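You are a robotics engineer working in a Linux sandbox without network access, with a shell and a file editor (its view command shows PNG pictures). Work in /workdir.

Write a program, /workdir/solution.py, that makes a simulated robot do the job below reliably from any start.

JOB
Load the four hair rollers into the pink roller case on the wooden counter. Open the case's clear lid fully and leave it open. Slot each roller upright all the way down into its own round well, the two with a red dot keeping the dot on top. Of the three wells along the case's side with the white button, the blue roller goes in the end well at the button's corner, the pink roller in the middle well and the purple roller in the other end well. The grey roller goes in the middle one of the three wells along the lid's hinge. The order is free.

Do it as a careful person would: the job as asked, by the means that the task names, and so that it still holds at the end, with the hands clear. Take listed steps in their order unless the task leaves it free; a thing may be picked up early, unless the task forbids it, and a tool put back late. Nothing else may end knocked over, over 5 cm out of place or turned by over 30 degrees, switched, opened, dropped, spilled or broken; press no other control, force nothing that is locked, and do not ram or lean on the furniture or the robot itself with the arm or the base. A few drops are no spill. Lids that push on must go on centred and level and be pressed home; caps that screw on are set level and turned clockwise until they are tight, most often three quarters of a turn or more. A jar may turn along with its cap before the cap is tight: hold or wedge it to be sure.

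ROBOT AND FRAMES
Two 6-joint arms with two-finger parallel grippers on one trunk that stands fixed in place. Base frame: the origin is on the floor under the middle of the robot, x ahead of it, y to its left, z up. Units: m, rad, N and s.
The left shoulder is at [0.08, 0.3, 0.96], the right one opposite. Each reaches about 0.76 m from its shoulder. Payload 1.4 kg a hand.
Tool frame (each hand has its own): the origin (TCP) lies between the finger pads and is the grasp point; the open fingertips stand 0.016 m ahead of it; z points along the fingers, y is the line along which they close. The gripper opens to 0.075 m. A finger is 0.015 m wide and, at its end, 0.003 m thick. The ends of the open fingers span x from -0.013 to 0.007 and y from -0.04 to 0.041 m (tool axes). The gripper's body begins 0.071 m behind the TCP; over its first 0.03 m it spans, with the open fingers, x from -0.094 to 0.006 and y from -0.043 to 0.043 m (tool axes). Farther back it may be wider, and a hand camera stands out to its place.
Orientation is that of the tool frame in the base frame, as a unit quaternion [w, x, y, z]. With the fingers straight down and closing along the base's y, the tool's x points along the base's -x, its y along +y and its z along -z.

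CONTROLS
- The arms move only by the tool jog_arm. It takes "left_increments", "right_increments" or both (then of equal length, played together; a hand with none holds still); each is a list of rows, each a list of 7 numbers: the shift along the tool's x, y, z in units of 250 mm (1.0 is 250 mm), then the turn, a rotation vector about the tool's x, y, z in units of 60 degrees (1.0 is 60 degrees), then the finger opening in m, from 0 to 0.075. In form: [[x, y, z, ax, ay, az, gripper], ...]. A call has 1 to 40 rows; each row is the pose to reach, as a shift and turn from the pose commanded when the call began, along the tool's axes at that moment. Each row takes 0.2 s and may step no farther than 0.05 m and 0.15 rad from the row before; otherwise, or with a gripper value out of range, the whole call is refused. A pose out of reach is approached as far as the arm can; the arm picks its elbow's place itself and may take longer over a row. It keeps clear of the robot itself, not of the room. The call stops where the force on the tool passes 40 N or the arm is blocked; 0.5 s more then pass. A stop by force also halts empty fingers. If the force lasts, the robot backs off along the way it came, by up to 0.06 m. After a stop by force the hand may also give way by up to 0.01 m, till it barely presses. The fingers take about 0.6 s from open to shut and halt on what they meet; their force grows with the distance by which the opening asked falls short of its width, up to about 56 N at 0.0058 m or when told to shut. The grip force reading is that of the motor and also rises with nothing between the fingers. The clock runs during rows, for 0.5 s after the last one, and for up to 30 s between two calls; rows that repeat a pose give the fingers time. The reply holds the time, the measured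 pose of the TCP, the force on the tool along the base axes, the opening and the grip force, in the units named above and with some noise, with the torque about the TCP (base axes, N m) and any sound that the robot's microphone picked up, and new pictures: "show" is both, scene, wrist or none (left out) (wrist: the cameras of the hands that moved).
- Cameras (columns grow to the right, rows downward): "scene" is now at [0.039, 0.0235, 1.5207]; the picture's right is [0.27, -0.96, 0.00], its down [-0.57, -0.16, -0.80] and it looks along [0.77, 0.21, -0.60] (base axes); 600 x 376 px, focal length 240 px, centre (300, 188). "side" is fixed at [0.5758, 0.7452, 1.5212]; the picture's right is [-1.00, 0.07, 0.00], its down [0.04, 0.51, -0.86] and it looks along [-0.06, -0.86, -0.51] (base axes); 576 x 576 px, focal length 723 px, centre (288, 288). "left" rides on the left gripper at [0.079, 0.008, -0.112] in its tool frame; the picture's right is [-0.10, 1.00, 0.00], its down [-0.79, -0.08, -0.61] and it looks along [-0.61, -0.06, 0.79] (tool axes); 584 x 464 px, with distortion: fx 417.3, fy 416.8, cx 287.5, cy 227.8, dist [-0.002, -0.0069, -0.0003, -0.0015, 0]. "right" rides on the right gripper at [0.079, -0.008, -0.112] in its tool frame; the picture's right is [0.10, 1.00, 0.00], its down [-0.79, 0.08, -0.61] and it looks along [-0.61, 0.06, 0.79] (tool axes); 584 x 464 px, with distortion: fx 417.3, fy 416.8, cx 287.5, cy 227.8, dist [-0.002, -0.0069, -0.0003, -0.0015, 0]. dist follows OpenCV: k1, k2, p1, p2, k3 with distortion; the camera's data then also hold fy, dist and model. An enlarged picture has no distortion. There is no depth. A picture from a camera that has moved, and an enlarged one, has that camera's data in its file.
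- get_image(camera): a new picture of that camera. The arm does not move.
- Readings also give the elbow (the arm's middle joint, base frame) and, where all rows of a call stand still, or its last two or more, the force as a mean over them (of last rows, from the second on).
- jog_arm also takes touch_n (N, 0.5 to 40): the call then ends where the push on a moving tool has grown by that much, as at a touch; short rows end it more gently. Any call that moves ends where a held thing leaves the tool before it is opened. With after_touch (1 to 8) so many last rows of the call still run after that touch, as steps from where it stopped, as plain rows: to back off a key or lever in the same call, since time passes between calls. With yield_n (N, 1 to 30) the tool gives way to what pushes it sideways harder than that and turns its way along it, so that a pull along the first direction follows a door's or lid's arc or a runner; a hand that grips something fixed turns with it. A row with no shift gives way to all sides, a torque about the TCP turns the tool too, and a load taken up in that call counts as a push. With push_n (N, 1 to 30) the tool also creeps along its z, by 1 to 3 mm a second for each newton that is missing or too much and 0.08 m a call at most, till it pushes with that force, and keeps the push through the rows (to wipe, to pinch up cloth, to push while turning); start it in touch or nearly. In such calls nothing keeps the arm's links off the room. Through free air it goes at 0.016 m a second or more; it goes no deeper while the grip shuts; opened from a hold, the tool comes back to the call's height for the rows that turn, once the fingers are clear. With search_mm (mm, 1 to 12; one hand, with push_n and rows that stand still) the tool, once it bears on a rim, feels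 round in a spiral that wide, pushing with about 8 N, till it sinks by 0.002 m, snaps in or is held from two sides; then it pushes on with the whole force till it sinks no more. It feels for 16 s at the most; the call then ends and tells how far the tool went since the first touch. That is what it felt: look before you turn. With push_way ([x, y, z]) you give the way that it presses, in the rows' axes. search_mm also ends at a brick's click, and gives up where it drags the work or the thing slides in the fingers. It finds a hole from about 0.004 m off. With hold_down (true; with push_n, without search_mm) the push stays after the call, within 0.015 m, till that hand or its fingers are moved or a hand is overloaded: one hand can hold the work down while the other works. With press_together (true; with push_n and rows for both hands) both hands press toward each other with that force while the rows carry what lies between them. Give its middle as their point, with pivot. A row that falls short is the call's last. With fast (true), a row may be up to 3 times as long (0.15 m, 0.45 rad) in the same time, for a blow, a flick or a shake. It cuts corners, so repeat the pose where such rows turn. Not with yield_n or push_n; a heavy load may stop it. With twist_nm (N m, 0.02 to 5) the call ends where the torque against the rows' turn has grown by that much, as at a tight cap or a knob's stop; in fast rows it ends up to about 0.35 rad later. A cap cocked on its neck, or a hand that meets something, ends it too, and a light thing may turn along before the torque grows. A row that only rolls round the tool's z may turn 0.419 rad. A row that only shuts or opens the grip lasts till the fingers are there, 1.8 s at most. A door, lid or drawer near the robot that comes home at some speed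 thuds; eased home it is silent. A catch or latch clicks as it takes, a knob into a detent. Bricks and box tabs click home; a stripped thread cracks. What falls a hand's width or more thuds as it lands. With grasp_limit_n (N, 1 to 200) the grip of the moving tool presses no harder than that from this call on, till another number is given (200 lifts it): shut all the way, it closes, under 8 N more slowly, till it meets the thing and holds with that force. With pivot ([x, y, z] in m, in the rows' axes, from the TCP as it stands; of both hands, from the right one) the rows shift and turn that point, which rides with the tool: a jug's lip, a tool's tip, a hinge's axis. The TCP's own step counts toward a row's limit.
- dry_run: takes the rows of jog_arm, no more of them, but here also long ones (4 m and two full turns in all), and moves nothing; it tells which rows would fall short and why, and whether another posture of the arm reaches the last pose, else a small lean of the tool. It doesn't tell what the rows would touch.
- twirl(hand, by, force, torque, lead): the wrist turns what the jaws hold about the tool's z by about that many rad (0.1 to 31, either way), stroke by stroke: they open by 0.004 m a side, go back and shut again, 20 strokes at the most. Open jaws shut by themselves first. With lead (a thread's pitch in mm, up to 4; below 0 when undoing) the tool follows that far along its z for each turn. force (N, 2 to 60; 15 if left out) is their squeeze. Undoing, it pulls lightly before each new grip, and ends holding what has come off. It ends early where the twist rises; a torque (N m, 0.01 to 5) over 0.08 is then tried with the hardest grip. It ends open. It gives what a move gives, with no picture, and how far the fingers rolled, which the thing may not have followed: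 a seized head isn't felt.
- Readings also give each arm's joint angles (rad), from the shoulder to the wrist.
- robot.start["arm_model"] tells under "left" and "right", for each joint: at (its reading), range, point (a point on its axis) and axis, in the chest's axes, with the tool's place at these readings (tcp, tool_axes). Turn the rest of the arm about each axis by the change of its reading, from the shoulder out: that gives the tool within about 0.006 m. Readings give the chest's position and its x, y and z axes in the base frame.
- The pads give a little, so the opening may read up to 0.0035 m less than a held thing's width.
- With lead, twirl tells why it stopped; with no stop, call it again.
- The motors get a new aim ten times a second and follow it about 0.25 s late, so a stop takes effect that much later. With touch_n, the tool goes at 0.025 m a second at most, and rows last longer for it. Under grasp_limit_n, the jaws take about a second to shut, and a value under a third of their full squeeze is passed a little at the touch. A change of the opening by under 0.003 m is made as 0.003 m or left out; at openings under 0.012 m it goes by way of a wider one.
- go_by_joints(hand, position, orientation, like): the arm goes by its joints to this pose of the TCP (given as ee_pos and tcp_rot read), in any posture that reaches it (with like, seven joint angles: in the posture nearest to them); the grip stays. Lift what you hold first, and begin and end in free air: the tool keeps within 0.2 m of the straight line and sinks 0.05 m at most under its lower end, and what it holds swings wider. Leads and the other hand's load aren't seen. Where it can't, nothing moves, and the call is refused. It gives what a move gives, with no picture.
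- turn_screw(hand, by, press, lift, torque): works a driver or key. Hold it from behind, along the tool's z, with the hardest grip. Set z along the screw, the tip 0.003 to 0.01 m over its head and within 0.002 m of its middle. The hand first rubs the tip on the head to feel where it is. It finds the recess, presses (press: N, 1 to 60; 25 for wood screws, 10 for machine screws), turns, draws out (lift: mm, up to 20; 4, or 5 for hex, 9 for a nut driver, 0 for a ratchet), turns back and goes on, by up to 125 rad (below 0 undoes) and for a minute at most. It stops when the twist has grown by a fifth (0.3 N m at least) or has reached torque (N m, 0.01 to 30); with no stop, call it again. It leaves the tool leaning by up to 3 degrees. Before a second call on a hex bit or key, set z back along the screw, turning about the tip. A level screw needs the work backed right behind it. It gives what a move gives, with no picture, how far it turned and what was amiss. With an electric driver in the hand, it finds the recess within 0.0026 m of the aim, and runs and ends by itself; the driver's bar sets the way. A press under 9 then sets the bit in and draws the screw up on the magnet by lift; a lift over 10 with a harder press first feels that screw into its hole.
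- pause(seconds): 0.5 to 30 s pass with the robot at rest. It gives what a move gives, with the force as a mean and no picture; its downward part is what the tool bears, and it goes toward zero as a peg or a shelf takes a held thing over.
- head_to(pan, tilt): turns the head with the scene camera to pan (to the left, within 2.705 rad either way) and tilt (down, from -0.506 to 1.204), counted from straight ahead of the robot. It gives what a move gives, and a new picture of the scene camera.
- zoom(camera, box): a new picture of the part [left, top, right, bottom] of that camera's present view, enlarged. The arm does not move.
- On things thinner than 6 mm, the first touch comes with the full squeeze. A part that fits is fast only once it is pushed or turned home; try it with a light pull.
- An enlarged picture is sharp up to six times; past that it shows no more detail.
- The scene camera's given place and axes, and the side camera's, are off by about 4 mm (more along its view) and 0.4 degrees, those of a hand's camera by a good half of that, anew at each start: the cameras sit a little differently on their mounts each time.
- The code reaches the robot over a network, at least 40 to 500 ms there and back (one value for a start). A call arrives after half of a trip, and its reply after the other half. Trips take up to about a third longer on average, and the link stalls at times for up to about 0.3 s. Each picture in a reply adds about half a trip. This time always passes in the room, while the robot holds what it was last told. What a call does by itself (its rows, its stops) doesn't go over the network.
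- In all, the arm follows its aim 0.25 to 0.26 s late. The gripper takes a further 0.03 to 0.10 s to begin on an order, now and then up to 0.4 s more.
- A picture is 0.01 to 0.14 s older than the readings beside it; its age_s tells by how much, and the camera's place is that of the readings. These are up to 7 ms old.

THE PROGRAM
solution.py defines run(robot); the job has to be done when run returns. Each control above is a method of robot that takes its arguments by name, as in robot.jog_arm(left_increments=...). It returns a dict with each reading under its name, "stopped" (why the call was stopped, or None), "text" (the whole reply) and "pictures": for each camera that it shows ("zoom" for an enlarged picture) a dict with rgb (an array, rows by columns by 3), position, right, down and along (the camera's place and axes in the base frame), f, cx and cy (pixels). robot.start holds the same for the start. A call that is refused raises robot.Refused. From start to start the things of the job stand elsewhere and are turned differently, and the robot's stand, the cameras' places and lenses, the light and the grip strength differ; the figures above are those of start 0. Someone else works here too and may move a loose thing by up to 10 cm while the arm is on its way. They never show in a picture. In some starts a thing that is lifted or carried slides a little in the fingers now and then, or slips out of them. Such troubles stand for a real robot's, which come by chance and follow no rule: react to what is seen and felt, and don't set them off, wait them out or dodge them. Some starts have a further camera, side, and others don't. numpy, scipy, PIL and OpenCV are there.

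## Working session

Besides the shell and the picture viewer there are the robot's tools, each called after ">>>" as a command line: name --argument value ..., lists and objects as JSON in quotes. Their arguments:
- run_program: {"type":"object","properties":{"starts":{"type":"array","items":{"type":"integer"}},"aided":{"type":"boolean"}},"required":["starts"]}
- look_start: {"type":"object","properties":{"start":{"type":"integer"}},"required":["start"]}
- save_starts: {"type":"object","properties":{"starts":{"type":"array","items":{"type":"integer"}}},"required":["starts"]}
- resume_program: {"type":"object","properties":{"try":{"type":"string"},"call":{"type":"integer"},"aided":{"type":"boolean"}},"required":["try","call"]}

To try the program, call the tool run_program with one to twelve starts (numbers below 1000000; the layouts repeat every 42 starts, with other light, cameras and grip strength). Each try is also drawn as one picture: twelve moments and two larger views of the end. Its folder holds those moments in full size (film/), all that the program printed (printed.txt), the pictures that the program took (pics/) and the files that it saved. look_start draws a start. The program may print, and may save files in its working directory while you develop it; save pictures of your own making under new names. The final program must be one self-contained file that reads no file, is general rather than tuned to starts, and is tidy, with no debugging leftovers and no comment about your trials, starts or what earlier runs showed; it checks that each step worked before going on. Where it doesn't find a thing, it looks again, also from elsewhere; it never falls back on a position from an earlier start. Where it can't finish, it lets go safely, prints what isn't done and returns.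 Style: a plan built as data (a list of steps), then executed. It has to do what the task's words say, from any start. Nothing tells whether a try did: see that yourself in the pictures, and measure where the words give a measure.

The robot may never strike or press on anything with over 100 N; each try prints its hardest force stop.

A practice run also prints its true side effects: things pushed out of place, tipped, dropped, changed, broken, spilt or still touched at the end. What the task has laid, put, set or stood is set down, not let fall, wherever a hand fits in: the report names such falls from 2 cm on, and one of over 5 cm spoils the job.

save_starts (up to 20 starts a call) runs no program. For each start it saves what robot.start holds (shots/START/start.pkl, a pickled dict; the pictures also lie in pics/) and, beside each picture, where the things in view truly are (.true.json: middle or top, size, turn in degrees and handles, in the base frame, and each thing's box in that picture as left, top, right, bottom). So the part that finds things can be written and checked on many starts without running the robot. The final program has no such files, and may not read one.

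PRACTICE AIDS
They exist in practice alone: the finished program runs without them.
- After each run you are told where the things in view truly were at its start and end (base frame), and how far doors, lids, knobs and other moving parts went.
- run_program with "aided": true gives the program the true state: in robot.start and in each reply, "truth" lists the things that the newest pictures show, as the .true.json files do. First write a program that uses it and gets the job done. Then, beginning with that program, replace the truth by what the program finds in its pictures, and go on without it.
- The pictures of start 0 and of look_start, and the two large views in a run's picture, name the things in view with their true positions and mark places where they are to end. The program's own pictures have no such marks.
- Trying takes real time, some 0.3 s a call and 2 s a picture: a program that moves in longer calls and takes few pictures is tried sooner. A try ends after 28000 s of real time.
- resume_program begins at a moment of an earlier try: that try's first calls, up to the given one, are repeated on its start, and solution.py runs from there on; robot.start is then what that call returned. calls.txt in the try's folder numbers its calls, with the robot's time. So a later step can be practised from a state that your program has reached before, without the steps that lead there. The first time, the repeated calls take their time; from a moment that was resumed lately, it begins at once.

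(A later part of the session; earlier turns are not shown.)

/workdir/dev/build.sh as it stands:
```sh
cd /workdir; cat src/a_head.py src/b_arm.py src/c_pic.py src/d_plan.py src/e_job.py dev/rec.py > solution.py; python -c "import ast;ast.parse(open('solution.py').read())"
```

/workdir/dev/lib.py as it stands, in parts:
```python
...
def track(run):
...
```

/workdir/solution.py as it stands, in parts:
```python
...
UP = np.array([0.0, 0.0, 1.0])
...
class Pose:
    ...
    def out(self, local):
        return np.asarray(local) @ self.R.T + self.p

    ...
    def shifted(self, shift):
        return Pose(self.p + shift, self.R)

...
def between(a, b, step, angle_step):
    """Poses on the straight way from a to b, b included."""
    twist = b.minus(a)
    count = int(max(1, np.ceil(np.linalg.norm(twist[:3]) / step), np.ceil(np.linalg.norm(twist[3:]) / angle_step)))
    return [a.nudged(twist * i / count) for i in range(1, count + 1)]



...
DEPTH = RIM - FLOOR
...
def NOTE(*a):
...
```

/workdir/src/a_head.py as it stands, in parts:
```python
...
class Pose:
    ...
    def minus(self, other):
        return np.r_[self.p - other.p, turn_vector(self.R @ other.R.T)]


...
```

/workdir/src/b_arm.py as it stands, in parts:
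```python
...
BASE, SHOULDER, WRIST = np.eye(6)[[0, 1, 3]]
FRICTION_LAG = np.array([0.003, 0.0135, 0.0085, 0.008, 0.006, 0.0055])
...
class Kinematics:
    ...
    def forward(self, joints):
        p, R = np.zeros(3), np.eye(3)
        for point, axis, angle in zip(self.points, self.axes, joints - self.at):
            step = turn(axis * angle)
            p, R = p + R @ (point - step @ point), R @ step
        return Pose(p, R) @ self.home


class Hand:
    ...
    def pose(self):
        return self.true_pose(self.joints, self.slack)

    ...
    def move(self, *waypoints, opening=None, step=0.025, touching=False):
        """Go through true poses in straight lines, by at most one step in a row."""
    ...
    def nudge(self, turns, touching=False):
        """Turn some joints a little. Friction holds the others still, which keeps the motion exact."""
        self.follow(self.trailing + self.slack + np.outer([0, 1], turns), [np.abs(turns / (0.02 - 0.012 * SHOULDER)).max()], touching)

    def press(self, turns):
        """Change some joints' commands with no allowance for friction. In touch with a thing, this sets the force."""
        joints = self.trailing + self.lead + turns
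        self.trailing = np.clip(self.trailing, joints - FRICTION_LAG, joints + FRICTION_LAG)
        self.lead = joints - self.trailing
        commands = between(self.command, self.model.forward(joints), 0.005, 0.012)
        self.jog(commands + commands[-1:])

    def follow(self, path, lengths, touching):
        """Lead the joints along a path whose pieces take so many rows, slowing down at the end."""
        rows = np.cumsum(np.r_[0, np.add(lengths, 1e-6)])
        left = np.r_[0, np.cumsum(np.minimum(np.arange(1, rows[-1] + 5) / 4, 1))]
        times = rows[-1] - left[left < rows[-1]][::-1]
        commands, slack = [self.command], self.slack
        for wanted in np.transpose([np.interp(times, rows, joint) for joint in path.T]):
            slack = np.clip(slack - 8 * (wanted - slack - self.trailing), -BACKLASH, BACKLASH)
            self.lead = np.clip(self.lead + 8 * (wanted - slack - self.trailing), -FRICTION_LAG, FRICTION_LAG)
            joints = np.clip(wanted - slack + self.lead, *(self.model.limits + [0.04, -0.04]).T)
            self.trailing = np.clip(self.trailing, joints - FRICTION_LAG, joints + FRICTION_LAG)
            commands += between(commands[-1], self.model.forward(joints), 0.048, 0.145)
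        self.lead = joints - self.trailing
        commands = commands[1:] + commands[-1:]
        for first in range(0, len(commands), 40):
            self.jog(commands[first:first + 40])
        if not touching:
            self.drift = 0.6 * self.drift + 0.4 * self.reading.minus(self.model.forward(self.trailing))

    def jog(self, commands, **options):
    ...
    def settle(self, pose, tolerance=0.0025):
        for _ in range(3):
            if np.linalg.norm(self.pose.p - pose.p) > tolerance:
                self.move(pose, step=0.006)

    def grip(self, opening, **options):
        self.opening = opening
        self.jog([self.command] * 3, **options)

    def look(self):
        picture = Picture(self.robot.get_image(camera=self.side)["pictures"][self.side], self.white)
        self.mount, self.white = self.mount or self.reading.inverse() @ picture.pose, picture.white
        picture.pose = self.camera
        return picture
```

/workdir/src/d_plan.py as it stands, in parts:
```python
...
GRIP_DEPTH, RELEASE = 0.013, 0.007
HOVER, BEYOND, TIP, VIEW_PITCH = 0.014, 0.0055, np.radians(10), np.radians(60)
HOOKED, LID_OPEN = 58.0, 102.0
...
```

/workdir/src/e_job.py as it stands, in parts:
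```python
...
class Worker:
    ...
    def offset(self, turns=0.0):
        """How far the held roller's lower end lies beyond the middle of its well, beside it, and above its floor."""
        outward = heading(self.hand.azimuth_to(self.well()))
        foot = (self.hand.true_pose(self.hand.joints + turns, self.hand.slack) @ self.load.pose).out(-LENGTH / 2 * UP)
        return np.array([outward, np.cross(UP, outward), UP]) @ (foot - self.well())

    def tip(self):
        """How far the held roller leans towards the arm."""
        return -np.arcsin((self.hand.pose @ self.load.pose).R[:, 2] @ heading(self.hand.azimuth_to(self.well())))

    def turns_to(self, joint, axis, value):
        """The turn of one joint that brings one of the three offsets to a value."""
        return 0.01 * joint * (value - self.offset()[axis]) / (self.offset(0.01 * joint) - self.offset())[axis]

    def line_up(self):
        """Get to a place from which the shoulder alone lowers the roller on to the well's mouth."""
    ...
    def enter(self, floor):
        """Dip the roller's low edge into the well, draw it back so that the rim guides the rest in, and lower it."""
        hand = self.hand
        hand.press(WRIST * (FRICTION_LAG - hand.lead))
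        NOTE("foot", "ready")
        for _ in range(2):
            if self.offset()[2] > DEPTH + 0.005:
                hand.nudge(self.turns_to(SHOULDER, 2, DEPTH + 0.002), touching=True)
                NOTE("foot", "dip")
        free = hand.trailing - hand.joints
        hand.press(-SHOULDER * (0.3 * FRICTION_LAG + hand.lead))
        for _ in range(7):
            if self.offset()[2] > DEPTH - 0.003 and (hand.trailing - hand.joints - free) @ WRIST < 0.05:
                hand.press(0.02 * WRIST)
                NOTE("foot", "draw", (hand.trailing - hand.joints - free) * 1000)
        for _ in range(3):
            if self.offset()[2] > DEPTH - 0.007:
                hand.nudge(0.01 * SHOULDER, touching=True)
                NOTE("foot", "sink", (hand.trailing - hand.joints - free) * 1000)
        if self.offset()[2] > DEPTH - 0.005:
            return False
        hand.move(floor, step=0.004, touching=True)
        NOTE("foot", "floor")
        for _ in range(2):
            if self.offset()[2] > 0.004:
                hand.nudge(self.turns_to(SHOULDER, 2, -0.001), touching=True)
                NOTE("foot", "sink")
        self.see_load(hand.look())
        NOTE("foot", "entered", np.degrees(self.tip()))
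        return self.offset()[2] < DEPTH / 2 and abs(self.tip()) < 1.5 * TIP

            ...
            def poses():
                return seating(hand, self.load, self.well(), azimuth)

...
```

```bash
cd /workdir; grep -E "RESULT|FAILED|gap|PLAN|STEP" runs/018_start4/out.txt; grep -E "foot" runs/018_start4/out.txt | grep -v "base" | sed -e 's/foot //' | awk '{printf "%s\n",$0}' | cut -c1-75 | head -150
```

```text
[10] PLAN (calibrate:l calibrate:r) 
[10] STEP (calibrate:l) 
[22] STEP (calibrate:r) 
[34] PLAN (set_aside:r:pink46 hook_lid:r push_lid:r seat:r:grey67 seat:l:purple49 seat:r:pink55 seat:r:blue58) 
[34] STEP (set_aside:r:pink46) 
[42] gap 28.9 
[55] STEP (hook_lid:r) 
[75] STEP (push_lid:r) 
[86] STEP (seat:r:grey67) 
[94] gap 34.2 
[110] RESULT grey 0 0 False 
[138] RESULT grey 0 2.5 False 
[157] RESULT grey -3 0 True 
[173] RESULT grey 3 -2.5 False 
[191] RESULT grey 4 0 False 
[211] RESULT grey -2 -2 False 
[238] STEP (seat:l:purple49) 
[246] gap 33.8 
[262] RESULT purple 0 0 False 
[286] RESULT purple 0 2.5 True 
[305] RESULT purple -3 0 False 
[320] RESULT purple 3 -2.5 False 
[337] RESULT purple 4 0 True 
[353] RESULT purple -2 -2 True 
[379] STEP (seat:r:pink55) 
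[387] gap 28.9 
[415] STEP (seat:r:blue58) 
[423] gap 30.8 
[448] RESULT blue 4 3 False 
[472] RESULT blue -3 0 True 
[497] PLAN () 
[98] [-154.7 8.6 43.3]  err [0.630 0.454 0.021] tilt 6
[102] [5.8 1.3 29.4] TRIAL 0 0  err [-1.5 1.7 1.7] tilt 11
[103] [5.1 1.2 23.9] ready 
[105] [4.5 0.4 23.4] draw [2.4 0.1 1.3 14.6 4.2 -1.3] 
[106] [4.1 0.4 23.1] draw [2.1 4.3 -8.2 39.8 3.9 -1.4] 
[107] [3.1 0.5 23.0] draw [1.4 9.3 -15.3 59.0 4.4 -0.6] 
[108] [2.1 0.9 22.0] sink [2.4 18.7 -11.3 48.3 7.0 -0.0] 
[109] [2.9 0.9 21.9] sink [1.7 24.9 -6.6 50.1 6.3 0.3] 
[110] [4.4 1.2 21.7] sink [2.3 28.5 -0.2 56.0 8.4 0.3] 
[124] [3.5 1.6 29.0] TRIAL 0 2.5 
[125] [3.4 1.8 29.1] ready 
[126] [3.1 3.6 31.0] dip 
[127] [3.9 4.0 29.8] dip 
[129] [2.5 4.1 32.8] draw [-0.1 9.5 -4.4 11.8 -1.6 0.6] 
[130] [0.2 4.2 27.8] draw [-0.7 17.3 -27.9 34.7 -3.1 -0.9] 
[131] [-2.1 4.1 25.7] draw [-0.1 10.5 -7.8 24.9 -0.7 0.6] 
[132] [-2.3 4.1 25.3] draw [0.3 10.5 -8.4 44.4 -0.5 0.4] 
[133] [-5.2 4.2 24.9] draw [-1.1 14.1 -3.9 41.5 -4.1 -0.5] 
[134] [-7.8 4.2 24.0] draw [-0.4 12.7 8.6 35.4 -1.9 1.4] 
[135] [-10.3 4.2 24.2] draw [-0.8 14.0 17.1 33.6 -1.9 1.8] 
[136] [-8.9 4.4 23.1] sink [-1.4 23.8 7.7 49.5 -4.3 1.0] 
[137] [-4.3 4.8 23.2] sink [-1.9 30.2 -5.1 89.0 -3.8 1.5] 
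[138] [-4.2 4.8 22.9] sink [-1.5 19.9 39.2 59.4 -2.1 2.0] 
[144] [4.7 -0.9 38.1] TRIAL -3 0 
[145] [4.8 -0.9 38.2] ready 
[146] [3.3 -1.0 23.6] dip 
[148] [4.0 -1.2 25.0] draw [0.7 -19.2 45.5 -7.8 1.5 1.5] 
[149] [0.5 -1.2 20.5] draw [0.5 -36.5 86.2 -37.5 0.8 1.0] 
[150] [0.0 -0.7 23.8] draw [-0.5 -3.5 26.0 17.7 4.2 -1.6] 
[151] [-0.6 -0.6 22.5] draw [-0.0 8.1 -2.4 54.5 4.7 -1.4] 
[152] [-0.3 -0.5 18.6] sink [-0.2 -1.4 27.4 37.1 4.9 -2.7] 
[153] [0.4 -0.5 8.3] sink [-0.5 -24.6 62.4 24.7 5.7 -0.2] 
[154] [1.7 1.2 9.4] floor 
[155] [2.5 0.9 4.6] sink 
[156] [2.7 0.8 2.2] sink 
[157] [2.9 0.8 3.7] entered 6.3  err [0.9 1.5 2.5] tilt 3
[163] [7.9 -0.5 35.1] TRIAL 3 -2.5 
[164] [7.6 -2.1 34.6] ready 
[165] [6.9 -2.1 25.5] dip 
[167] [6.2 -1.9 24.8] draw [0.6 2.6 -5.4 20.1 0.6 -0.4] 
[168] [5.3 -2.1 24.4] draw [-0.0 1.5 3.5 23.5 -0.1 0.7] 
[169] [4.9 -1.8 24.3] draw [1.2 2.8 1.7 42.4 4.1 1.0] 
[170] [4.6 -1.9 24.2] draw [1.0 1.9 6.1 55.8 2.4 1.7] 
[171] [4.4 -1.9 23.3] sink [0.0 12.0 3.9 56.5 1.8 1.2] 
[172] [4.6 -1.9 23.0] sink [-0.1 18.8 9.9 52.4 1.5 0.9] 
[173] [5.3 -1.9 22.4] sink [0.6 22.2 20.4 48.9 3.7 -0.1] 
[179] [10.2 0.9 40.4] TRIAL 4 0 
[180] [10.0 0.9 40.4] ready 
[181] [9.1 0.8 29.3] dip 
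[182] [9.3 1.0 23.6] dip 
[184] [8.5 1.3 23.9] draw [-0.2 -4.5 21.3 -8.4 1.7 -0.8] 
[185] [8.1 1.3 24.0] draw [-0.0 0.1 11.2 18.4 0.0 0.8] 
[186] [7.7 1.3 23.6] draw [0.3 -2.5 20.2 26.1 -1.1 0.9] 
[187] [7.1 1.3 23.4] draw [1.2 -1.1 20.9 39.8 0.1 0.3] 
[188] [6.1 1.0 23.3] draw [0.2 5.4 9.1 63.6 -2.7 0.9] 
[189] [5.3 1.0 22.0] sink [0.1 9.5 26.3 40.7 -0.9 0.2] 
[190] [6.2 1.3 21.4] sink [1.8 17.7 22.2 52.3 2.2 0.5] 
[191] [6.9 1.1 21.8] sink [0.3 26.0 23.1 57.5 -2.3 0.7] 
[199] [4.5 -0.6 37.9] TRIAL -2 -2 
[200] [4.4 -0.7 37.8] ready 
[201] [3.4 -0.8 27.3] dip 
[202] [2.9 -0.9 23.8] dip 
[204] [2.5 -1.6 24.5] draw [0.7 -3.8 16.9 -0.2 1.1 -1.1] 
[205] [2.4 -1.6 24.2] draw [0.6 -3.2 14.4 21.7 1.0 -1.1] 
[206] [1.2 -1.7 24.1] draw [-1.5 -4.3 26.1 20.7 -0.9 -0.6] 
[207] [0.7 -1.7 23.4] draw [-0.6 -6.6 32.8 30.9 0.0 -1.4] 
[208] [0.3 -1.6 23.6] draw [-0.5 -3.1 26.7 53.6 2.9 -1.0] 
[209] [-0.8 -1.2 22.3] sink [-0.8 2.4 41.4 31.8 4.6 -1.5] 
[210] [0.6 -1.2 22.0] sink [-2.3 15.4 22.1 60.9 4.1 -0.8] 
[211] [0.6 -1.3 21.1] sink [-1.8 25.0 19.1 64.6 3.4 -2.3] 
[217] [7.4 0.7 43.6] ready 
[218] [5.4 0.4 23.3] dip 
[220] [5.1 0.8 23.3] draw [-0.7 0.3 2.4 14.6 -0.6 -0.7] 
[221] [4.4 0.7 23.3] draw [-0.8 3.7 -2.5 34.0 -0.7 1.8] 
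[222] [4.1 0.8 23.4] draw [-1.0 2.1 4.5 44.6 -1.3 0.8] 
[223] [2.9 0.7 22.4] draw [-0.3 -4.0 26.5 33.8 1.1 2.4] 
[224] [1.1 0.4 21.9] draw [-0.7 0.4 25.2 40.5 -3.3 1.2] 
[225] [-1.5 0.3 19.1] draw [-0.6 -0.7 34.0 34.0 -1.8 1.8] 
[226] [-1.7 0.3 18.3] draw [-0.7 2.5 23.0 62.9 -1.7 2.1] 
[227] [-1.9 0.3 16.0] sink [-1.0 12.9 13.1 72.4 -2.0 2.0] 
[228] [-0.9 0.4 9.6] sink [-0.5 4.3 30.0 68.2 0.9 4.1] 
[229] [1.2 -0.5 9.6] floor 
[230] [1.3 -0.7 8.0] sink 
[231] [1.8 -0.6 5.1] sink 
[232] [7.7 0.3 8.2] entered 11.5  err [3.2 0.5 2.6] tilt 4
[250] [-75.4 -23.5 43.7]  err [0.585 -0.451 0.285] tilt 10
[252] [5.4 -0.4 32.5] TRIAL 0 0  err [0.188 -0.383 0.031] tilt 11
[253] [1.8 -0.2 28.1] ready 
[254] [1.7 -0.2 23.7] dip 
[256] [-0.8 -0.0 22.6] draw [-2.7 -0.1 4.5 4.0 -0.5 2.4] 
[257] [-1.0 0.5 22.7] draw [1.1 0.8 3.7 23.3 2.8 4.1] 
[258] [-1.6 1.1 24.5] draw [1.6 3.3 6.3 37.9 2.6 7.1] 
[259] [-1.8 1.1 24.1] draw [0.9 4.6 2.5 60.5 1.9 6.7] 
[260] [-1.9 1.1 23.3] sink [0.0 7.3 16.7 48.5 0.5 5.7] 
[261] [-1.9 1.1 22.9] sink [0.6 10.4 31.1 36.7 2.8 6.5] 
[262] [-1.8 1.0 22.4] sink [1.4 20.5 28.8 38.9 3.5 6.9] 
[272] [5.9 -2.8 39.8] TRIAL 0 2.5 
[273] [3.2 -2.6 38.3] ready 
[274] [2.8 -3.6 23.7] dip 
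[276] [2.7 -3.9 24.3] draw [-1.2 -0.7 4.3 15.7 -3.7 -1.5] 
[277] [1.1 -3.1 24.0] draw [-1.4 -1.8 10.2 23.3 -7.6 -0.9] 
[278] [0.1 -3.0 24.1] draw [-0.7 -3.8 18.8 30.7 -8.6 -3.2] 
[279] [-0.1 -3.0 24.1] draw [-0.2 -1.3 13.5 54.1 -5.5 -2.0] 
[280] [-0.5 -2.7 22.8] sink [-0.4 7.5 12.7 53.4 -9.6 -2.7] 
[281] [-0.2 -2.7 22.3] sink [-0.0 15.9 13.6 54.2 -8.3 -0.7] 
[282] [0.4 -2.2 11.4] sink [1.2 10.4 5.5 69.4 -11.8 -1.5] 
[283] [1.3 0.3 6.8] floor 
[284] [1.5 0.1 5.9] sink 
[285] [1.5 0.1 4.7] sink 
[286] [1.0 -0.1 4.5] entered 8.2  err [-0.8 -0.5 -1.8] tilt 7
[292] [2.5 -0.6 39.9] TRIAL -3 0 
[293] [2.5 -0.6 39.9] ready 
[294] [0.2 -0.4 23.1] dip 
[296] [-1.0 0.6 23.8] draw [1.3 -7.7 23.0 -2.8 0.8 -0.5] 
[297] [-1.2 0.4 23.9] draw [2.2 7.2 -9.0 39.8 4.0 -0.4] 
[298] [-5.8 0.6 23.2] draw [1.3 7.1 2.2 29.5 3.8 0.1] 
[299] [-12.8 0.7 21.7] draw [2.2 6.9 16.2 7.5 5.3 0.1] 
[300] [-13.1 0.7 21.8] draw [1.5 13.4 3.2 35.2 2.6 0.9] 
[301] [-16.1 0.8 21.4] draw [2.1 19.7 -3.9 46.7 3.3 -0.4] 
[302] [-19.3 1.0 20.8] draw [1.5 16.7 8.7 43.0 4.0 0.7] 
[303] [-19.5 1.1 20.0] sink [1.3 16.1 28.8 28.6 4.1 2.0] 
[304] [-15.4 0.9 19.8] sink [2.2 17.2 37.3 41.1 2.2 1.3] 
[305] [-13.8 1.1 19.6] sink [1.4 27.6 31.3 53.1 1.0 -0.1] 
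[309] [11.3 2.4 40.7] TRIAL 3 -2.5 
[310] [7.4 2.9 32.2] ready 
[311] [7.7 3.9 31.1] dip 
[312] [7.1 4.6 23.0] dip 
[314] [7.1 4.2 23.0] draw [1.2 1.9 -4.1 23.0 7.4 -0.4] 
[315] [6.7 4.1 23.0] draw [0.4 3.4 -6.1 42.3 5.8 -2.9] 
[316] [2.9 3.8 22.7] draw [1.1 4.6 2.9 35.6 9.1 -4.7] 
[317] [1.0 3.8 22.4] draw [0.0 9.6 -3.6 51.8 6.7 -3.1] 
[318] [0.9 3.8 21.2] sink [0.3 10.1 14.0 37.7 9.3 -3.0] 
[319] [1.8 3.8 19.6] sink [-0.9 23.1 -1.4 54.8 9.0 -3.2] 
[320] [2.1 3.8 19.1] sink [-2.2 29.1 4.3 52.4 6.3 -3.1] 
[324] [9.4 0.2 39.3] TRIAL 4 0 
[325] [7.6 0.2 34.4] ready 
[326] [8.1 -0.2 27.0] dip 
[328] [4.6 -0.4 24.4] draw [-2.4 3.3 -5.3 7.2 -1.4 2.6] 
[329] [2.4 -0.3 22.0] draw [-2.2 3.9 -8.6 20.2 -1.8 3.6] 
[330] [-0.3 0.1 19.0] draw [-2.3 7.4 -18.9 36.3 -1.3 5.9] 
[331] [-0.7 0.1 19.0] draw [-2.3 6.6 -15.8 52.0 -2.6 6.2] 
[332] [-0.7 0.1 17.4] sink [-0.6 12.8 -13.3 50.6 -1.6 4.6] 
[333] [-0.2 0.2 12.2] sink [-1.4 5.1 6.2 39.4 -0.3 5.9] 
[334] [0.9 0.5 6.9] floor 
[335] [1.2 0.2 6.2] sink 
[336] [1.4 0.4 5.7] sink 
[337] [-0.2 0.1 5.5] entered 7.2  err [-1.5 -0.2 -1.7] tilt 7
[341] [3.2 1.7 37.3] TRIAL -2 -2 
[342] [3.1 1.8 37.5] ready 
[343] [2.6 2.2 25.9] dip 
```

```bash
cd /workdir && grep -l search_mm dev/* runs/*/calls.txt 2>/dev/null | head; for d in runs/013_start0 runs/013_start1 runs/013_start2; do ls -l --time-style=full-iso $d/pics | sed -n '2p;$p' | awk '{print $7,$9}'; done; ls runs/018_start4; cat > dev/t27.py <<'EOF'
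exec(open('dev/lib.py').read())
for run in sys.argv[1:]:
  start,log,notes=pickle.load(open(run+'/log.pkl','rb'))[:3]
  start,T=track(run)
  for side in T:
    K,rec=T[side]; X=[];Y=[];Q=[]
    for r in rec:
        o=log[r['i']-1][2]; W=np.r_[o[side+'_wrist_force'],o[side+'_wrist_torque']]
        J=np.array([K.forward(r['q']+1e-5*e).minus(K.forward(r['q']))/1e-5 for e in np.eye(6)])
        X.append(r['path'][-1]-r['q']); Y.append(J@W); Q.append(r['q'])
    X=np.diff(X,axis=0);Y=np.diff(Y,axis=0); m=np.abs(np.diff(Q,axis=0)).max(1)<0.06
    X,Y=X[m],Y[m]
    print(run,side,len(X),[ '%.1f(%.2f)'%(np.polyfit(X[:,j],Y[:,j],1)[0],np.corrcoef(X[:,j],Y[:,j])[0,1]) for j in range(6)])
print([n for n in notes if n[0]=='truth'][3])
EOF
python dev/t27.py runs/017_start3 runs/018_start4 runs/014_start2
```

```text
00:00:00.000000000 000_left.json
00:00:00.000000000 290_zoom.png
00:00:00.000000000 000_left.json
00:00:00.000000000 506_zoom.png
00:00:00.000000000 000_left.json
00:00:00.000000000 579_zoom.png
calls.txt
film
film.png
log.pkl
out.txt
pics
printed.txt
solution.py
runs/017_start3 left 109 ['-69.1(-0.35)', '-48.7(-0.60)', '-73.0(-0.53)', '-10.2(-0.32)', '1.9(0.06)', '-4.4(-0.21)']
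runs/017_start3 right 18 ['-10.8(-0.05)', '-41.6(-0.52)', '-39.6(-0.27)', '-38.5(-0.59)', '-12.3(-0.35)', '1.2(0.08)']
runs/018_start4 left 95 ['21.7(0.08)', '-21.0(-0.23)', '7.0(0.06)', '-22.6(-0.26)', '-16.1(-0.18)', '-1.3(-0.02)']
runs/018_start4 right 170 ['-44.1(-0.16)', '-49.8(-0.68)', '-3.0(-0.03)', '-9.1(-0.19)', '4.2(0.09)', '2.7(0.09)']
runs/014_start2 left 79 ['-64.7(-0.34)', '1.7(0.02)', '-8.4(-0.10)', '-5.6(-0.08)', '-4.1(-0.07)', '-6.6(-0.13)']
runs/014_start2 right 56 ['-47.9(-0.25)', '-25.2(-0.31)', '-31.0(-0.32)', '-0.4(-0.01)', '-6.2(-0.18)', '0.0(0.00)']
('truth', 101, {'name': 'heated roller', 'centre': [0.601, 0.062, 0.959], 'size': [0.036, 0.036, 0.06], 'yaw': 14.0, 'tilt': 9, 'foot_top_z': [0.926, 0.993]}, [{'name': 'back middle roller well', 'top': [0.736, -0.01, 0.885], 'size': [0.041, 0.041], 'yaw': -90.0}, {'name': 'front left roller well', 'top': [0.684, 0.05, 0.885], 'size': [0.041, 0.041], 'yaw': -90.0}, {'name': 'front middle roller well', 'top': [0.684, -0.01, 0.885], 'size': [0.041, 0.041], 'yaw': -90.0}, {'name': 'front right roller well', 'top': [0.684, -0.07, 0.885], 'size': [0.041, 0.041], 'yaw': -90.0}])
```

```bash
cd /workdir && grep -E "foot" runs/018_start4/out.txt | sed -e 's/foot //' | awk -F'[][]' '$2>=354' | sed -e 's/draw \[[^ ]* [^ ]* [^ ]* \([^ ]*\) .*/draw \1/; s/sink \[[^ ]* [^ ]* [^ ]* \([^ ]*\) .*/sink \1/' | cut -c1-90 | head -90
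```

```text
[356] [-0.9 3.0 42.5] base 3.0 wrist -6.8  err [1.024 0.097 0.890] tilt 12
[358] [6.1 -1.2 39.9] base -1.1 wrist -0.539  err [1.109 -0.193 0.135] tilt 13
[359] [3.4 -0.7 33.2] ready 
[360] [3.3 -0.6 28.9] dip 
[361] [2.6 -0.5 23.3] dip 
[363] [0.7 -0.4 23.3] draw -6.5
[364] [-0.4 -0.2 22.6] draw 12.7
[365] [-0.3 0.4 21.8] draw 38.9
[366] [-1.0 0.4 22.9] draw 45.1
[367] [-1.2 0.4 22.9] draw 66.6
[368] [-1.1 0.4 21.2] sink 67.7
[369] [-0.8 0.3 18.5] sink 77.8
[370] [-0.1 -0.3 14.5] sink 82.5
[371] [1.3 1.5 5.0] floor 
[372] [1.2 1.1 1.4] sink 
[373] [1.207 1.049 1.212] entered 6.7  err [0.088 0.628 0.018] tilt 5
[391] [-105.5 -9.7 43.2]  err [-0.071 0.278 1.094] tilt 6
[393] [-17.3 -0.1 38.6] base 1.5 wrist -22.3  err [0.802 0.051 0.544] tilt 6
[395] [4.0 1.2 32.9] base -1.1 wrist -2.2  err [0.509 0.274 0.415] tilt 11
[396] [3.1 1.4 28.7] ready 
[397] [1.7 1.6 23.8] dip 
[399] [-1.0 2.4 20.5] draw 2.4
[400] [-2.3 2.1 19.9] draw 10.9
[401] [-3.5 1.7 22.3] draw 11.9
[402] [-4.2 1.2 20.7] draw 26.2
[403] [-4.7 0.6 20.3] draw 46.6
[404] [-5.2 0.9 20.6] draw 65.4
[405] [-5.2 0.9 18.4] sink 65.4
[406] [-5.3 0.4 17.5] sink 62.9
[407] [-4.9 0.3 11.6] sink 61.5
[408] [2.2 -0.2 3.7] floor 
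[409] [4.0 0.5 4.0] entered 9.9  err [-0.096 -0.337 0.537] tilt 10
[427] [-80.3 8.1 43.7]  err [1.8 -0.4 0.7] tilt 4
[429] [-27.7 0.2 39.1] base -1.2 wrist -33.2  err [1.199 -0.064 0.061] tilt 4
[431] [3.3 1.7 31.3] base -1.8 wrist -3.0  err [0.800 -0.328 0.918] tilt 10
[433] [8.0 -1.4 36.9] base 1.6 wrist 1.5  err [1.204 -1.209 1.297] tilt 11
[435] [8.3 0.2 36.8] base -0.075 wrist 1.8  err [0.457 0.789 1.201] tilt 12
[436] [10.8 3.4 34.9] TRIAL 4 3 
[437] [10.6 4.6 32.8] ready 
[438] [10.0 4.6 27.0] dip 
[439] [9.4 5.0 23.9] dip 
[441] [8.9 5.0 24.2] draw 14.2
[442] [8.5 5.0 24.3] draw 31.5
[443] [6.6 4.8 23.8] draw 27.5
[444] [6.6 5.0 23.8] draw 48.3
[445] [5.4 4.8 23.3] draw 56.2
[446] [5.5 4.8 22.7] sink 47.0
[447] [5.7 4.8 22.6] sink 46.3
[448] [5.8 4.8 22.3] sink 46.9
[451] [-27.2 -2.3 40.0] base 1.4 wrist -32.7  err [1.6 -0.5 0.0] tilt 4
[453] [4.0 -1.7 35.8] base 1.8 wrist -2.6  err [0.487 -0.342 0.310] tilt 11
[455] [7.5 2.1 39.6] base -1.9 wrist 0.884  err [1.065 0.967 0.916] tilt 12
[457] [7.7 1.3 39.5] base -1.1 wrist 1.1  err [0.400 0.528 0.825] tilt 12
[458] [3.5 -0.7 37.0] TRIAL -3 0 
[459] [3.5 -0.8 37.0] ready 
[460] [2.6 -1.1 25.1] dip 
[462] [0.1 -1.7 22.7] draw 9.9
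[463] [-0.9 -1.5 22.1] draw 22.1
[464] [-1.2 -1.4 23.1] draw 29.4
[465] [-1.8 -1.2 23.3] draw 40.8
[466] [-1.9 -1.0 23.2] draw 62.0
[467] [-2.2 -0.9 22.2] sink 55.5
[468] [-1.9 -0.9 19.5] sink 63.4
[469] [-1.3 -0.8 14.8] sink 66.4
[470] [2.0 0.2 5.9] floor 
[471] [1.035 0.408 0.572] sink 
[472] [1.5 0.6 0.6] entered 0.161  err [2.4 0.1 -0.4] tilt 2
[475] [-36.1 -2.9 43.3] base 1.8 wrist -41.8  err [1.8 0.5 0.4] tilt 4
[477] [2.7 -0.8 34.1] base 0.759 wrist -4.0  err [0.919 0.301 0.379] tilt 12
[479] [7.6 -0.8 37.2] base 0.952 wrist 1.2  err [0.556 -0.219 0.301] tilt 13
[480] [7.2 -0.4 37.0] ready 
[481] [6.4 -0.4 29.0] dip 
[482] [5.5 -0.5 21.8] dip 
[484] [4.6 -0.7 21.8] draw 9.9
[485] [3.8 -0.5 21.4] draw 16.0
[486] [2.2 -0.6 19.7] draw 25.6
[487] [-0.2 -0.6 15.9] draw 41.7
[488] [-0.2 -0.3 13.8] sink 38.9
[489] [1.9 1.1 5.5] floor 
[490] [2.1 1.3 1.4] sink 
[491] [1.9 1.4 1.1] entered -1.4  err [3.0 -1.1 0.1] tilt 2
```

```bash
cd /workdir && python - <<'EOF'
p='src/d_plan.py'; s=open(p).read()
s=s.replace("0.014, 0.0055, np.radians(10)","0.014, 0.006, np.radians(11)")
open(p,'w').write(s)
p='src/e_job.py'; s=open(p).read()
a=s.index('        hand.press(WRIST * (FRICTION_LAG - hand.lead))'); b=s.index('        if self.offset()[2] > DEPTH - 0.005:\n            return False')
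s=s[:a]+'''        for _ in range(3):
            if self.offset()[2] > DEPTH + 0.002:
                hand.nudge(self.turns_to(SHOULDER, 2, DEPTH - 0.003), touching=True)
                NOTE("foot", "dip")
        free = hand.trailing - hand.joints
        for _ in range(8):
            beyond, _, height = self.offset()
            if height > DEPTH - 0.003 and (hand.trailing - hand.joints - free) @ WRIST < (0.08 if beyond > -0.0005 else 0.035):
                hand.press(0.025 * WRIST)
                NOTE("foot", "draw", (hand.trailing - hand.joints - free) * 1000)
        for wiggle in (0.0, 0.012, 0.018):
            if self.offset()[2] > DEPTH - 0.007:
                hand.press(0.012 * SHOULDER + wiggle * BASE, -2 * wiggle * BASE, wiggle * BASE)
                NOTE("foot", "sink", (hand.trailing - hand.joints - free) * 1000)
'''+s[b:]
s=s.replace("abs(self.tip()) < 1.5 * TIP","abs(self.tip()) < 1.7 * TIP")
open(p,'w').write(s)
p='src/b_arm.py'; s=open(p).read()
a=s.index('    def press(self'); b=s.index('    def follow(self')
s=s[:a]+'''    def press(self, *changes):
        """Change some joints' commands with no allowance for friction. In touch with a thing, this sets the force."""
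        commands = [self.command]
        for turns in changes:
            joints = self.trailing + self.lead + turns
            self.trailing = np.clip(self.trailing, joints - FRICTION_LAG, joints + FRICTION_LAG)
            self.lead = joints - self.trailing
            commands += between(commands[-1], self.model.forward(joints), 0.005, 0.012)
        self.jog(commands[1:] + commands[-1:])

'''+s[b:]
open(p,'w').write(s)
EOF
cat > dev/exp2.py <<'EOF'
def trials(self,poses):
    if not self.load.roller.dotted: return
    hand=self.hand
    for er,et in [(0,0),(0,2.5),(-3,0),(3,-2.5),(-2,-2)]:
        self.line_up()
        if er or et: hand.nudge(et/700*BASE-er/170*WRIST+er/170*.36*SHOULDER)
        NOTE('foot','TRIAL',er,et)
        ok=self.enter(poses()[2])
        NOTE('RESULT',self.load.roller.name,er,et,ok)
        hand.move(hand.pose.shifted((DEPTH + HOVER - self.offset()[2]) * UP), step=0.005, touching=True)
        hand.move(poses()[0],step=0.006)
EOF
cat > dev/ins.py <<'EOF'
import sys,re
for run in sys.argv[1:]:
    line=''
    for l in open(run+'/out.txt'):
        m=re.match(r'\[(\d+)\] foot \[(\S+) (\S+) (\S+)\] ?(\w*) ?(.*)',l)
        if 'STEP' in l or 'FAILED' in l:
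            if line: print(line)
            line=''
            if 'seat' in l or 'FAILED' in l: print(l.strip())
        if 'RESULT' in l: print(line,'=>',l.split()[-1]); line=''
        if not m: continue
        r,t,h=[float(m.group(i)) for i in(2,3,4)]; k=m.group(5)
        if k=='base':
            if 'dip' in line or ' d' in line: print(line); line=''
            e=re.search(r'err \[(\S+) (\S+) (\S+)\]',l); line='[%s] err%s'%(m.group(1),'(%.1f %.1f %.1f)'%tuple(map(float,e.groups())) if e else '')
        elif k=='TRIAL': line+=' T(%s)'%' '.join(m.group(6).split()[:2])
        elif k=='draw': line+=' d%.1f/%.1f/w%.0f'%(r,h,float(m.group(6).strip('[] ').split()[3]))
        elif k in('dip','sink','floor','entered'): line+=' %s(%.1f %.1f %.1f)'%(k[:2],r,t,h)
    print(line)
EOF
sh dev/build.sh && cat dev/exp2.py >> solution.py && python -c "import solution"
```

```text
(no output)
```

>>> run_program --starts '[4,5]' --aided true

```text
start 4: the program ran to its end; ended at 1258 s after 625 calls; force stops 0; side effects: none; picture: runs/019_start4/film.png
truly, at the start (base frame, m): heated roller set lid middle [0.689, -0.01, 0.938], turned to -0.0 degrees (shut 0.0, open 105.0); heated roller middle [0.52, 0.037, 0.88], turned -96.0 degrees; back middle roller well top [0.736, -0.01, 0.885], turned -90.0 degrees; heated roller middle [0.59, 0.154, 0.88], turned 146.0 degrees; front left roller well top [0.684, 0.05, 0.885], turned -90.0 degrees; hair curler middle [0.588, -0.02, 0.88], turned -166.0 degrees; front middle roller well top [0.684, -0.01, 0.885], turned -90.0 degrees; hair curler middle [0.675, -0.195, 0.88], turned 124.0 degrees; front right roller well top [0.684, -0.07, 0.885], turned -90.0 degrees; morning pill organiser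 Sunday lid middle [0.525, 0.347, 0.872], turned to -0.0 degrees (shut 0.0, open 115.0); morning pill organiser Friday lid middle [0.523, 0.409, 0.872], turned to -0.0 degrees (shut 0.0, open 115.0); morning pill organiser Thursday lid middle [0.522, 0.44, 0.872], turned to -0.0 degrees (shut 0.0, open 115.0); morning pill organiser middle [0.525, 0.44, 0.86], turned -88.0 degrees; morning pill organiser Wednesday lid middle [0.521, 0.471, 0.872], turned to -0.0 degrees (shut 0.0, open 115.0); morning pill organiser Tuesday lid middle [0.52, 0.502, 0.872], turned to -0.0 degrees (shut 0.0, open 115.0); saline bottle middle [0.61, 0.44, 0.909], turned -90.0 degrees
truly, at the end (base frame, m): heated roller set lid middle [0.772, -0.01, 1.046], turned to 105.0 degrees (shut 0.0, open 105.0); heated roller middle [0.736, -0.011, 0.915], turned -122.0 degrees; back middle roller well top [0.736, -0.01, 0.885], turned -90.0 degrees; heated roller middle [0.684, 0.05, 0.915], turned 157.0 degrees; front left roller well top [0.684, 0.05, 0.885], turned -90.0 degrees; hair curler middle [0.688, -0.011, 0.915], turned -155.0 degrees; front middle roller well top [0.684, -0.01, 0.885], turned -90.0 degrees; hair curler middle [0.685, -0.07, 0.915], turned 127.0 degrees; front right roller well top [0.684, -0.07, 0.885], turned -90.0 degrees; morning pill organiser Saturday lid middle [0.524, 0.378, 0.872], turned to -0.0 degrees (shut 0.0, open 115.0); morning pill organiser Friday lid middle [0.523, 0.409, 0.872], turned to -0.0 degrees (shut 0.0, open 115.0); morning pill organiser Sunday lid middle [0.525, 0.347, 0.872], turned to -0.0 degrees (shut 0.0, open 115.0); morning pill organiser Thursday lid middle [0.522, 0.44, 0.872], turned to -0.0 degrees (shut 0.0, open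 115.0); morning pill organiser Wednesday lid middle [0.521, 0.471, 0.872], turned to -0.0 degrees (shut 0.0, open 115.0); morning pill organiser middle [0.525, 0.44, 0.86], turned -88.0 degrees; morning pill organiser Tuesday lid middle [0.52, 0.502, 0.872], turned to -0.0 degrees (shut 0.0, open 115.0)
truly, parts that move: heated roller set lid turns from 0 (shut) to 105 (open) degrees: -0 at the start, -0 to 105 on the way, 105 at the end; morning pill organiser Sunday lid turns from 0 (shut) to 115 (open) degrees: -0 at the start, -0 to -0 on the way, -0 at the end; morning pill organiser Friday lid turns from 0 (shut) to 115 (open) degrees: -0 at the start, -0 to -0 on the way, -0 at the end; morning pill organiser Thursday lid turns from 0 (shut) to 115 (open) degrees: -0 at the start, -0 to -0 on the way, -0 at the end; morning pill organiser Wednesday lid turns from 0 (shut) to 115 (open) degrees: -0 at the start, -0 to -0 on the way, -0 at the end; morning pill organiser Tuesday lid turns from 0 (shut) to 115 (open) degrees: -0 at the start, -0 to -0 on the way, -0 at the end; morning pill organiser Monday lid turns from 0 (shut) to 115 (open) degrees: -0 at the start, -0 to -0 on the way, -0 at the end; morning pill organiser Saturday lid turns from 0 (shut) to 115 (open) degrees: -0 at the start, -0 to -0 on the way, -0 at the end
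the grey roller did not go into its well
the purple roller was moved
Done: the lid is open and all four rollers are in their wells

start 5: the program ran to its end; ended at 1107 s after 576 calls; force stops 0; side effects: none; picture: runs/019_start5/film.png
truly, at the start (base frame, m): heated roller set lid middle [0.689, -0.01, 0.938], turned to -0.0 degrees (shut 0.0, open 105.0); heated roller middle [0.511, 0.069, 0.88], turned 26.0 degrees; back middle roller well top [0.736, -0.01, 0.885], turned -90.0 degrees; heated roller middle [0.579, 0.143, 0.88], turned -22.0 degrees; front left roller well top [0.684, 0.05, 0.885], turned -90.0 degrees; hair curler middle [0.606, -0.075, 0.88], turned -79.0 degrees; front middle roller well top [0.684, -0.01, 0.885], turned -90.0 degrees; hair curler middle [0.505, -0.073, 0.88], turned -127.0 degrees; front right roller well top [0.684, -0.07, 0.885], turned -90.0 degrees; morning pill organiser Sunday lid middle [0.525, 0.347, 0.872], turned to -0.0 degrees (shut 0.0, open 115.0); morning pill organiser Friday lid middle [0.523, 0.409, 0.872], turned to -0.0 degrees (shut 0.0, open 115.0); morning pill organiser Thursday lid middle [0.522, 0.44, 0.872], turned to -0.0 degrees (shut 0.0, open 115.0); morning pill organiser middle [0.525, 0.44, 0.86], turned -88.0 degrees; morning pill organiser Wednesday lid middle [0.521, 0.471, 0.872], turned to -0.0 degrees (shut 0.0, open 115.0); morning pill organiser Tuesday lid middle [0.52, 0.502, 0.872], turned to -0.0 degrees (shut 0.0, open 115.0); saline bottle middle [0.61, 0.44, 0.909], turned -90.0 degrees
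truly, at the end (base frame, m): heated roller set lid middle [0.77, -0.008, 1.046], turned to 105.0 degrees (shut 0.0, open 105.0); heated roller middle [0.734, -0.009, 0.915], turned 48.0 degrees; back middle roller well top [0.734, -0.009, 0.885], turned -88.0 degrees; heated roller middle [0.68, 0.049, 0.915], turned -5.0 degrees; front left roller well top [0.68, 0.049, 0.885], turned -88.0 degrees; hair curler middle [0.683, -0.011, 0.915], turned -60.0 degrees; front middle roller well top [0.682, -0.011, 0.885], turned -88.0 degrees; hair curler middle [0.684, -0.071, 0.915], turned -141.0 degrees; front right roller well top [0.684, -0.071, 0.885], turned -88.0 degrees; morning pill organiser Saturday lid middle [0.524, 0.378, 0.872], turned to -0.0 degrees (shut 0.0, open 115.0); morning pill organiser Friday lid middle [0.523, 0.409, 0.872], turned to -0.0 degrees (shut 0.0, open 115.0); morning pill organiser Sunday lid middle [0.525, 0.347, 0.872], turned to -0.0 degrees (shut 0.0, open 115.0); morning pill organiser Thursday lid middle [0.522, 0.44, 0.872], turned to -0.0 degrees (shut 0.0, open 115.0); morning pill organiser Wednesday lid middle [0.521, 0.471, 0.872], turned to -0.0 degrees (shut 0.0, open 115.0); morning pill organiser middle [0.525, 0.44, 0.86], turned -88.0 degrees; saline cap middle [0.61, 0.44, 0.972], turned -90.0 degrees
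truly, parts that move: heated roller set lid turns from 0 (shut) to 105 (open) degrees: -0 at the start, -0 to 105 on the way, 105 at the end; morning pill organiser Sunday lid turns from 0 (shut) to 115 (open) degrees: -0 at the start, -0 to -0 on the way, -0 at the end; morning pill organiser Friday lid turns from 0 (shut) to 115 (open) degrees: -0 at the start, -0 to -0 on the way, -0 at the end; morning pill organiser Thursday lid turns from 0 (shut) to 115 (open) degrees: -0 at the start, -0 to -0 on the way, -0 at the end; morning pill organiser Wednesday lid turns from 0 (shut) to 115 (open) degrees: -0 at the start, -0 to -0 on the way, -0 at the end; morning pill organiser Tuesday lid turns from 0 (shut) to 115 (open) degrees: -0 at the start, -0 to -0 on the way, -0 at the end; morning pill organiser Monday lid turns from 0 (shut) to 115 (open) degrees: -0 at the start, -0 to -0 on the way, -0 at the end; morning pill organiser Saturday lid turns from 0 (shut) to 115 (open) degrees: -0 at the start, -0 to -0 on the way, -0 at the end
the grey roller did not go into its well
Done: the lid is open and all four rollers are in their wells
```

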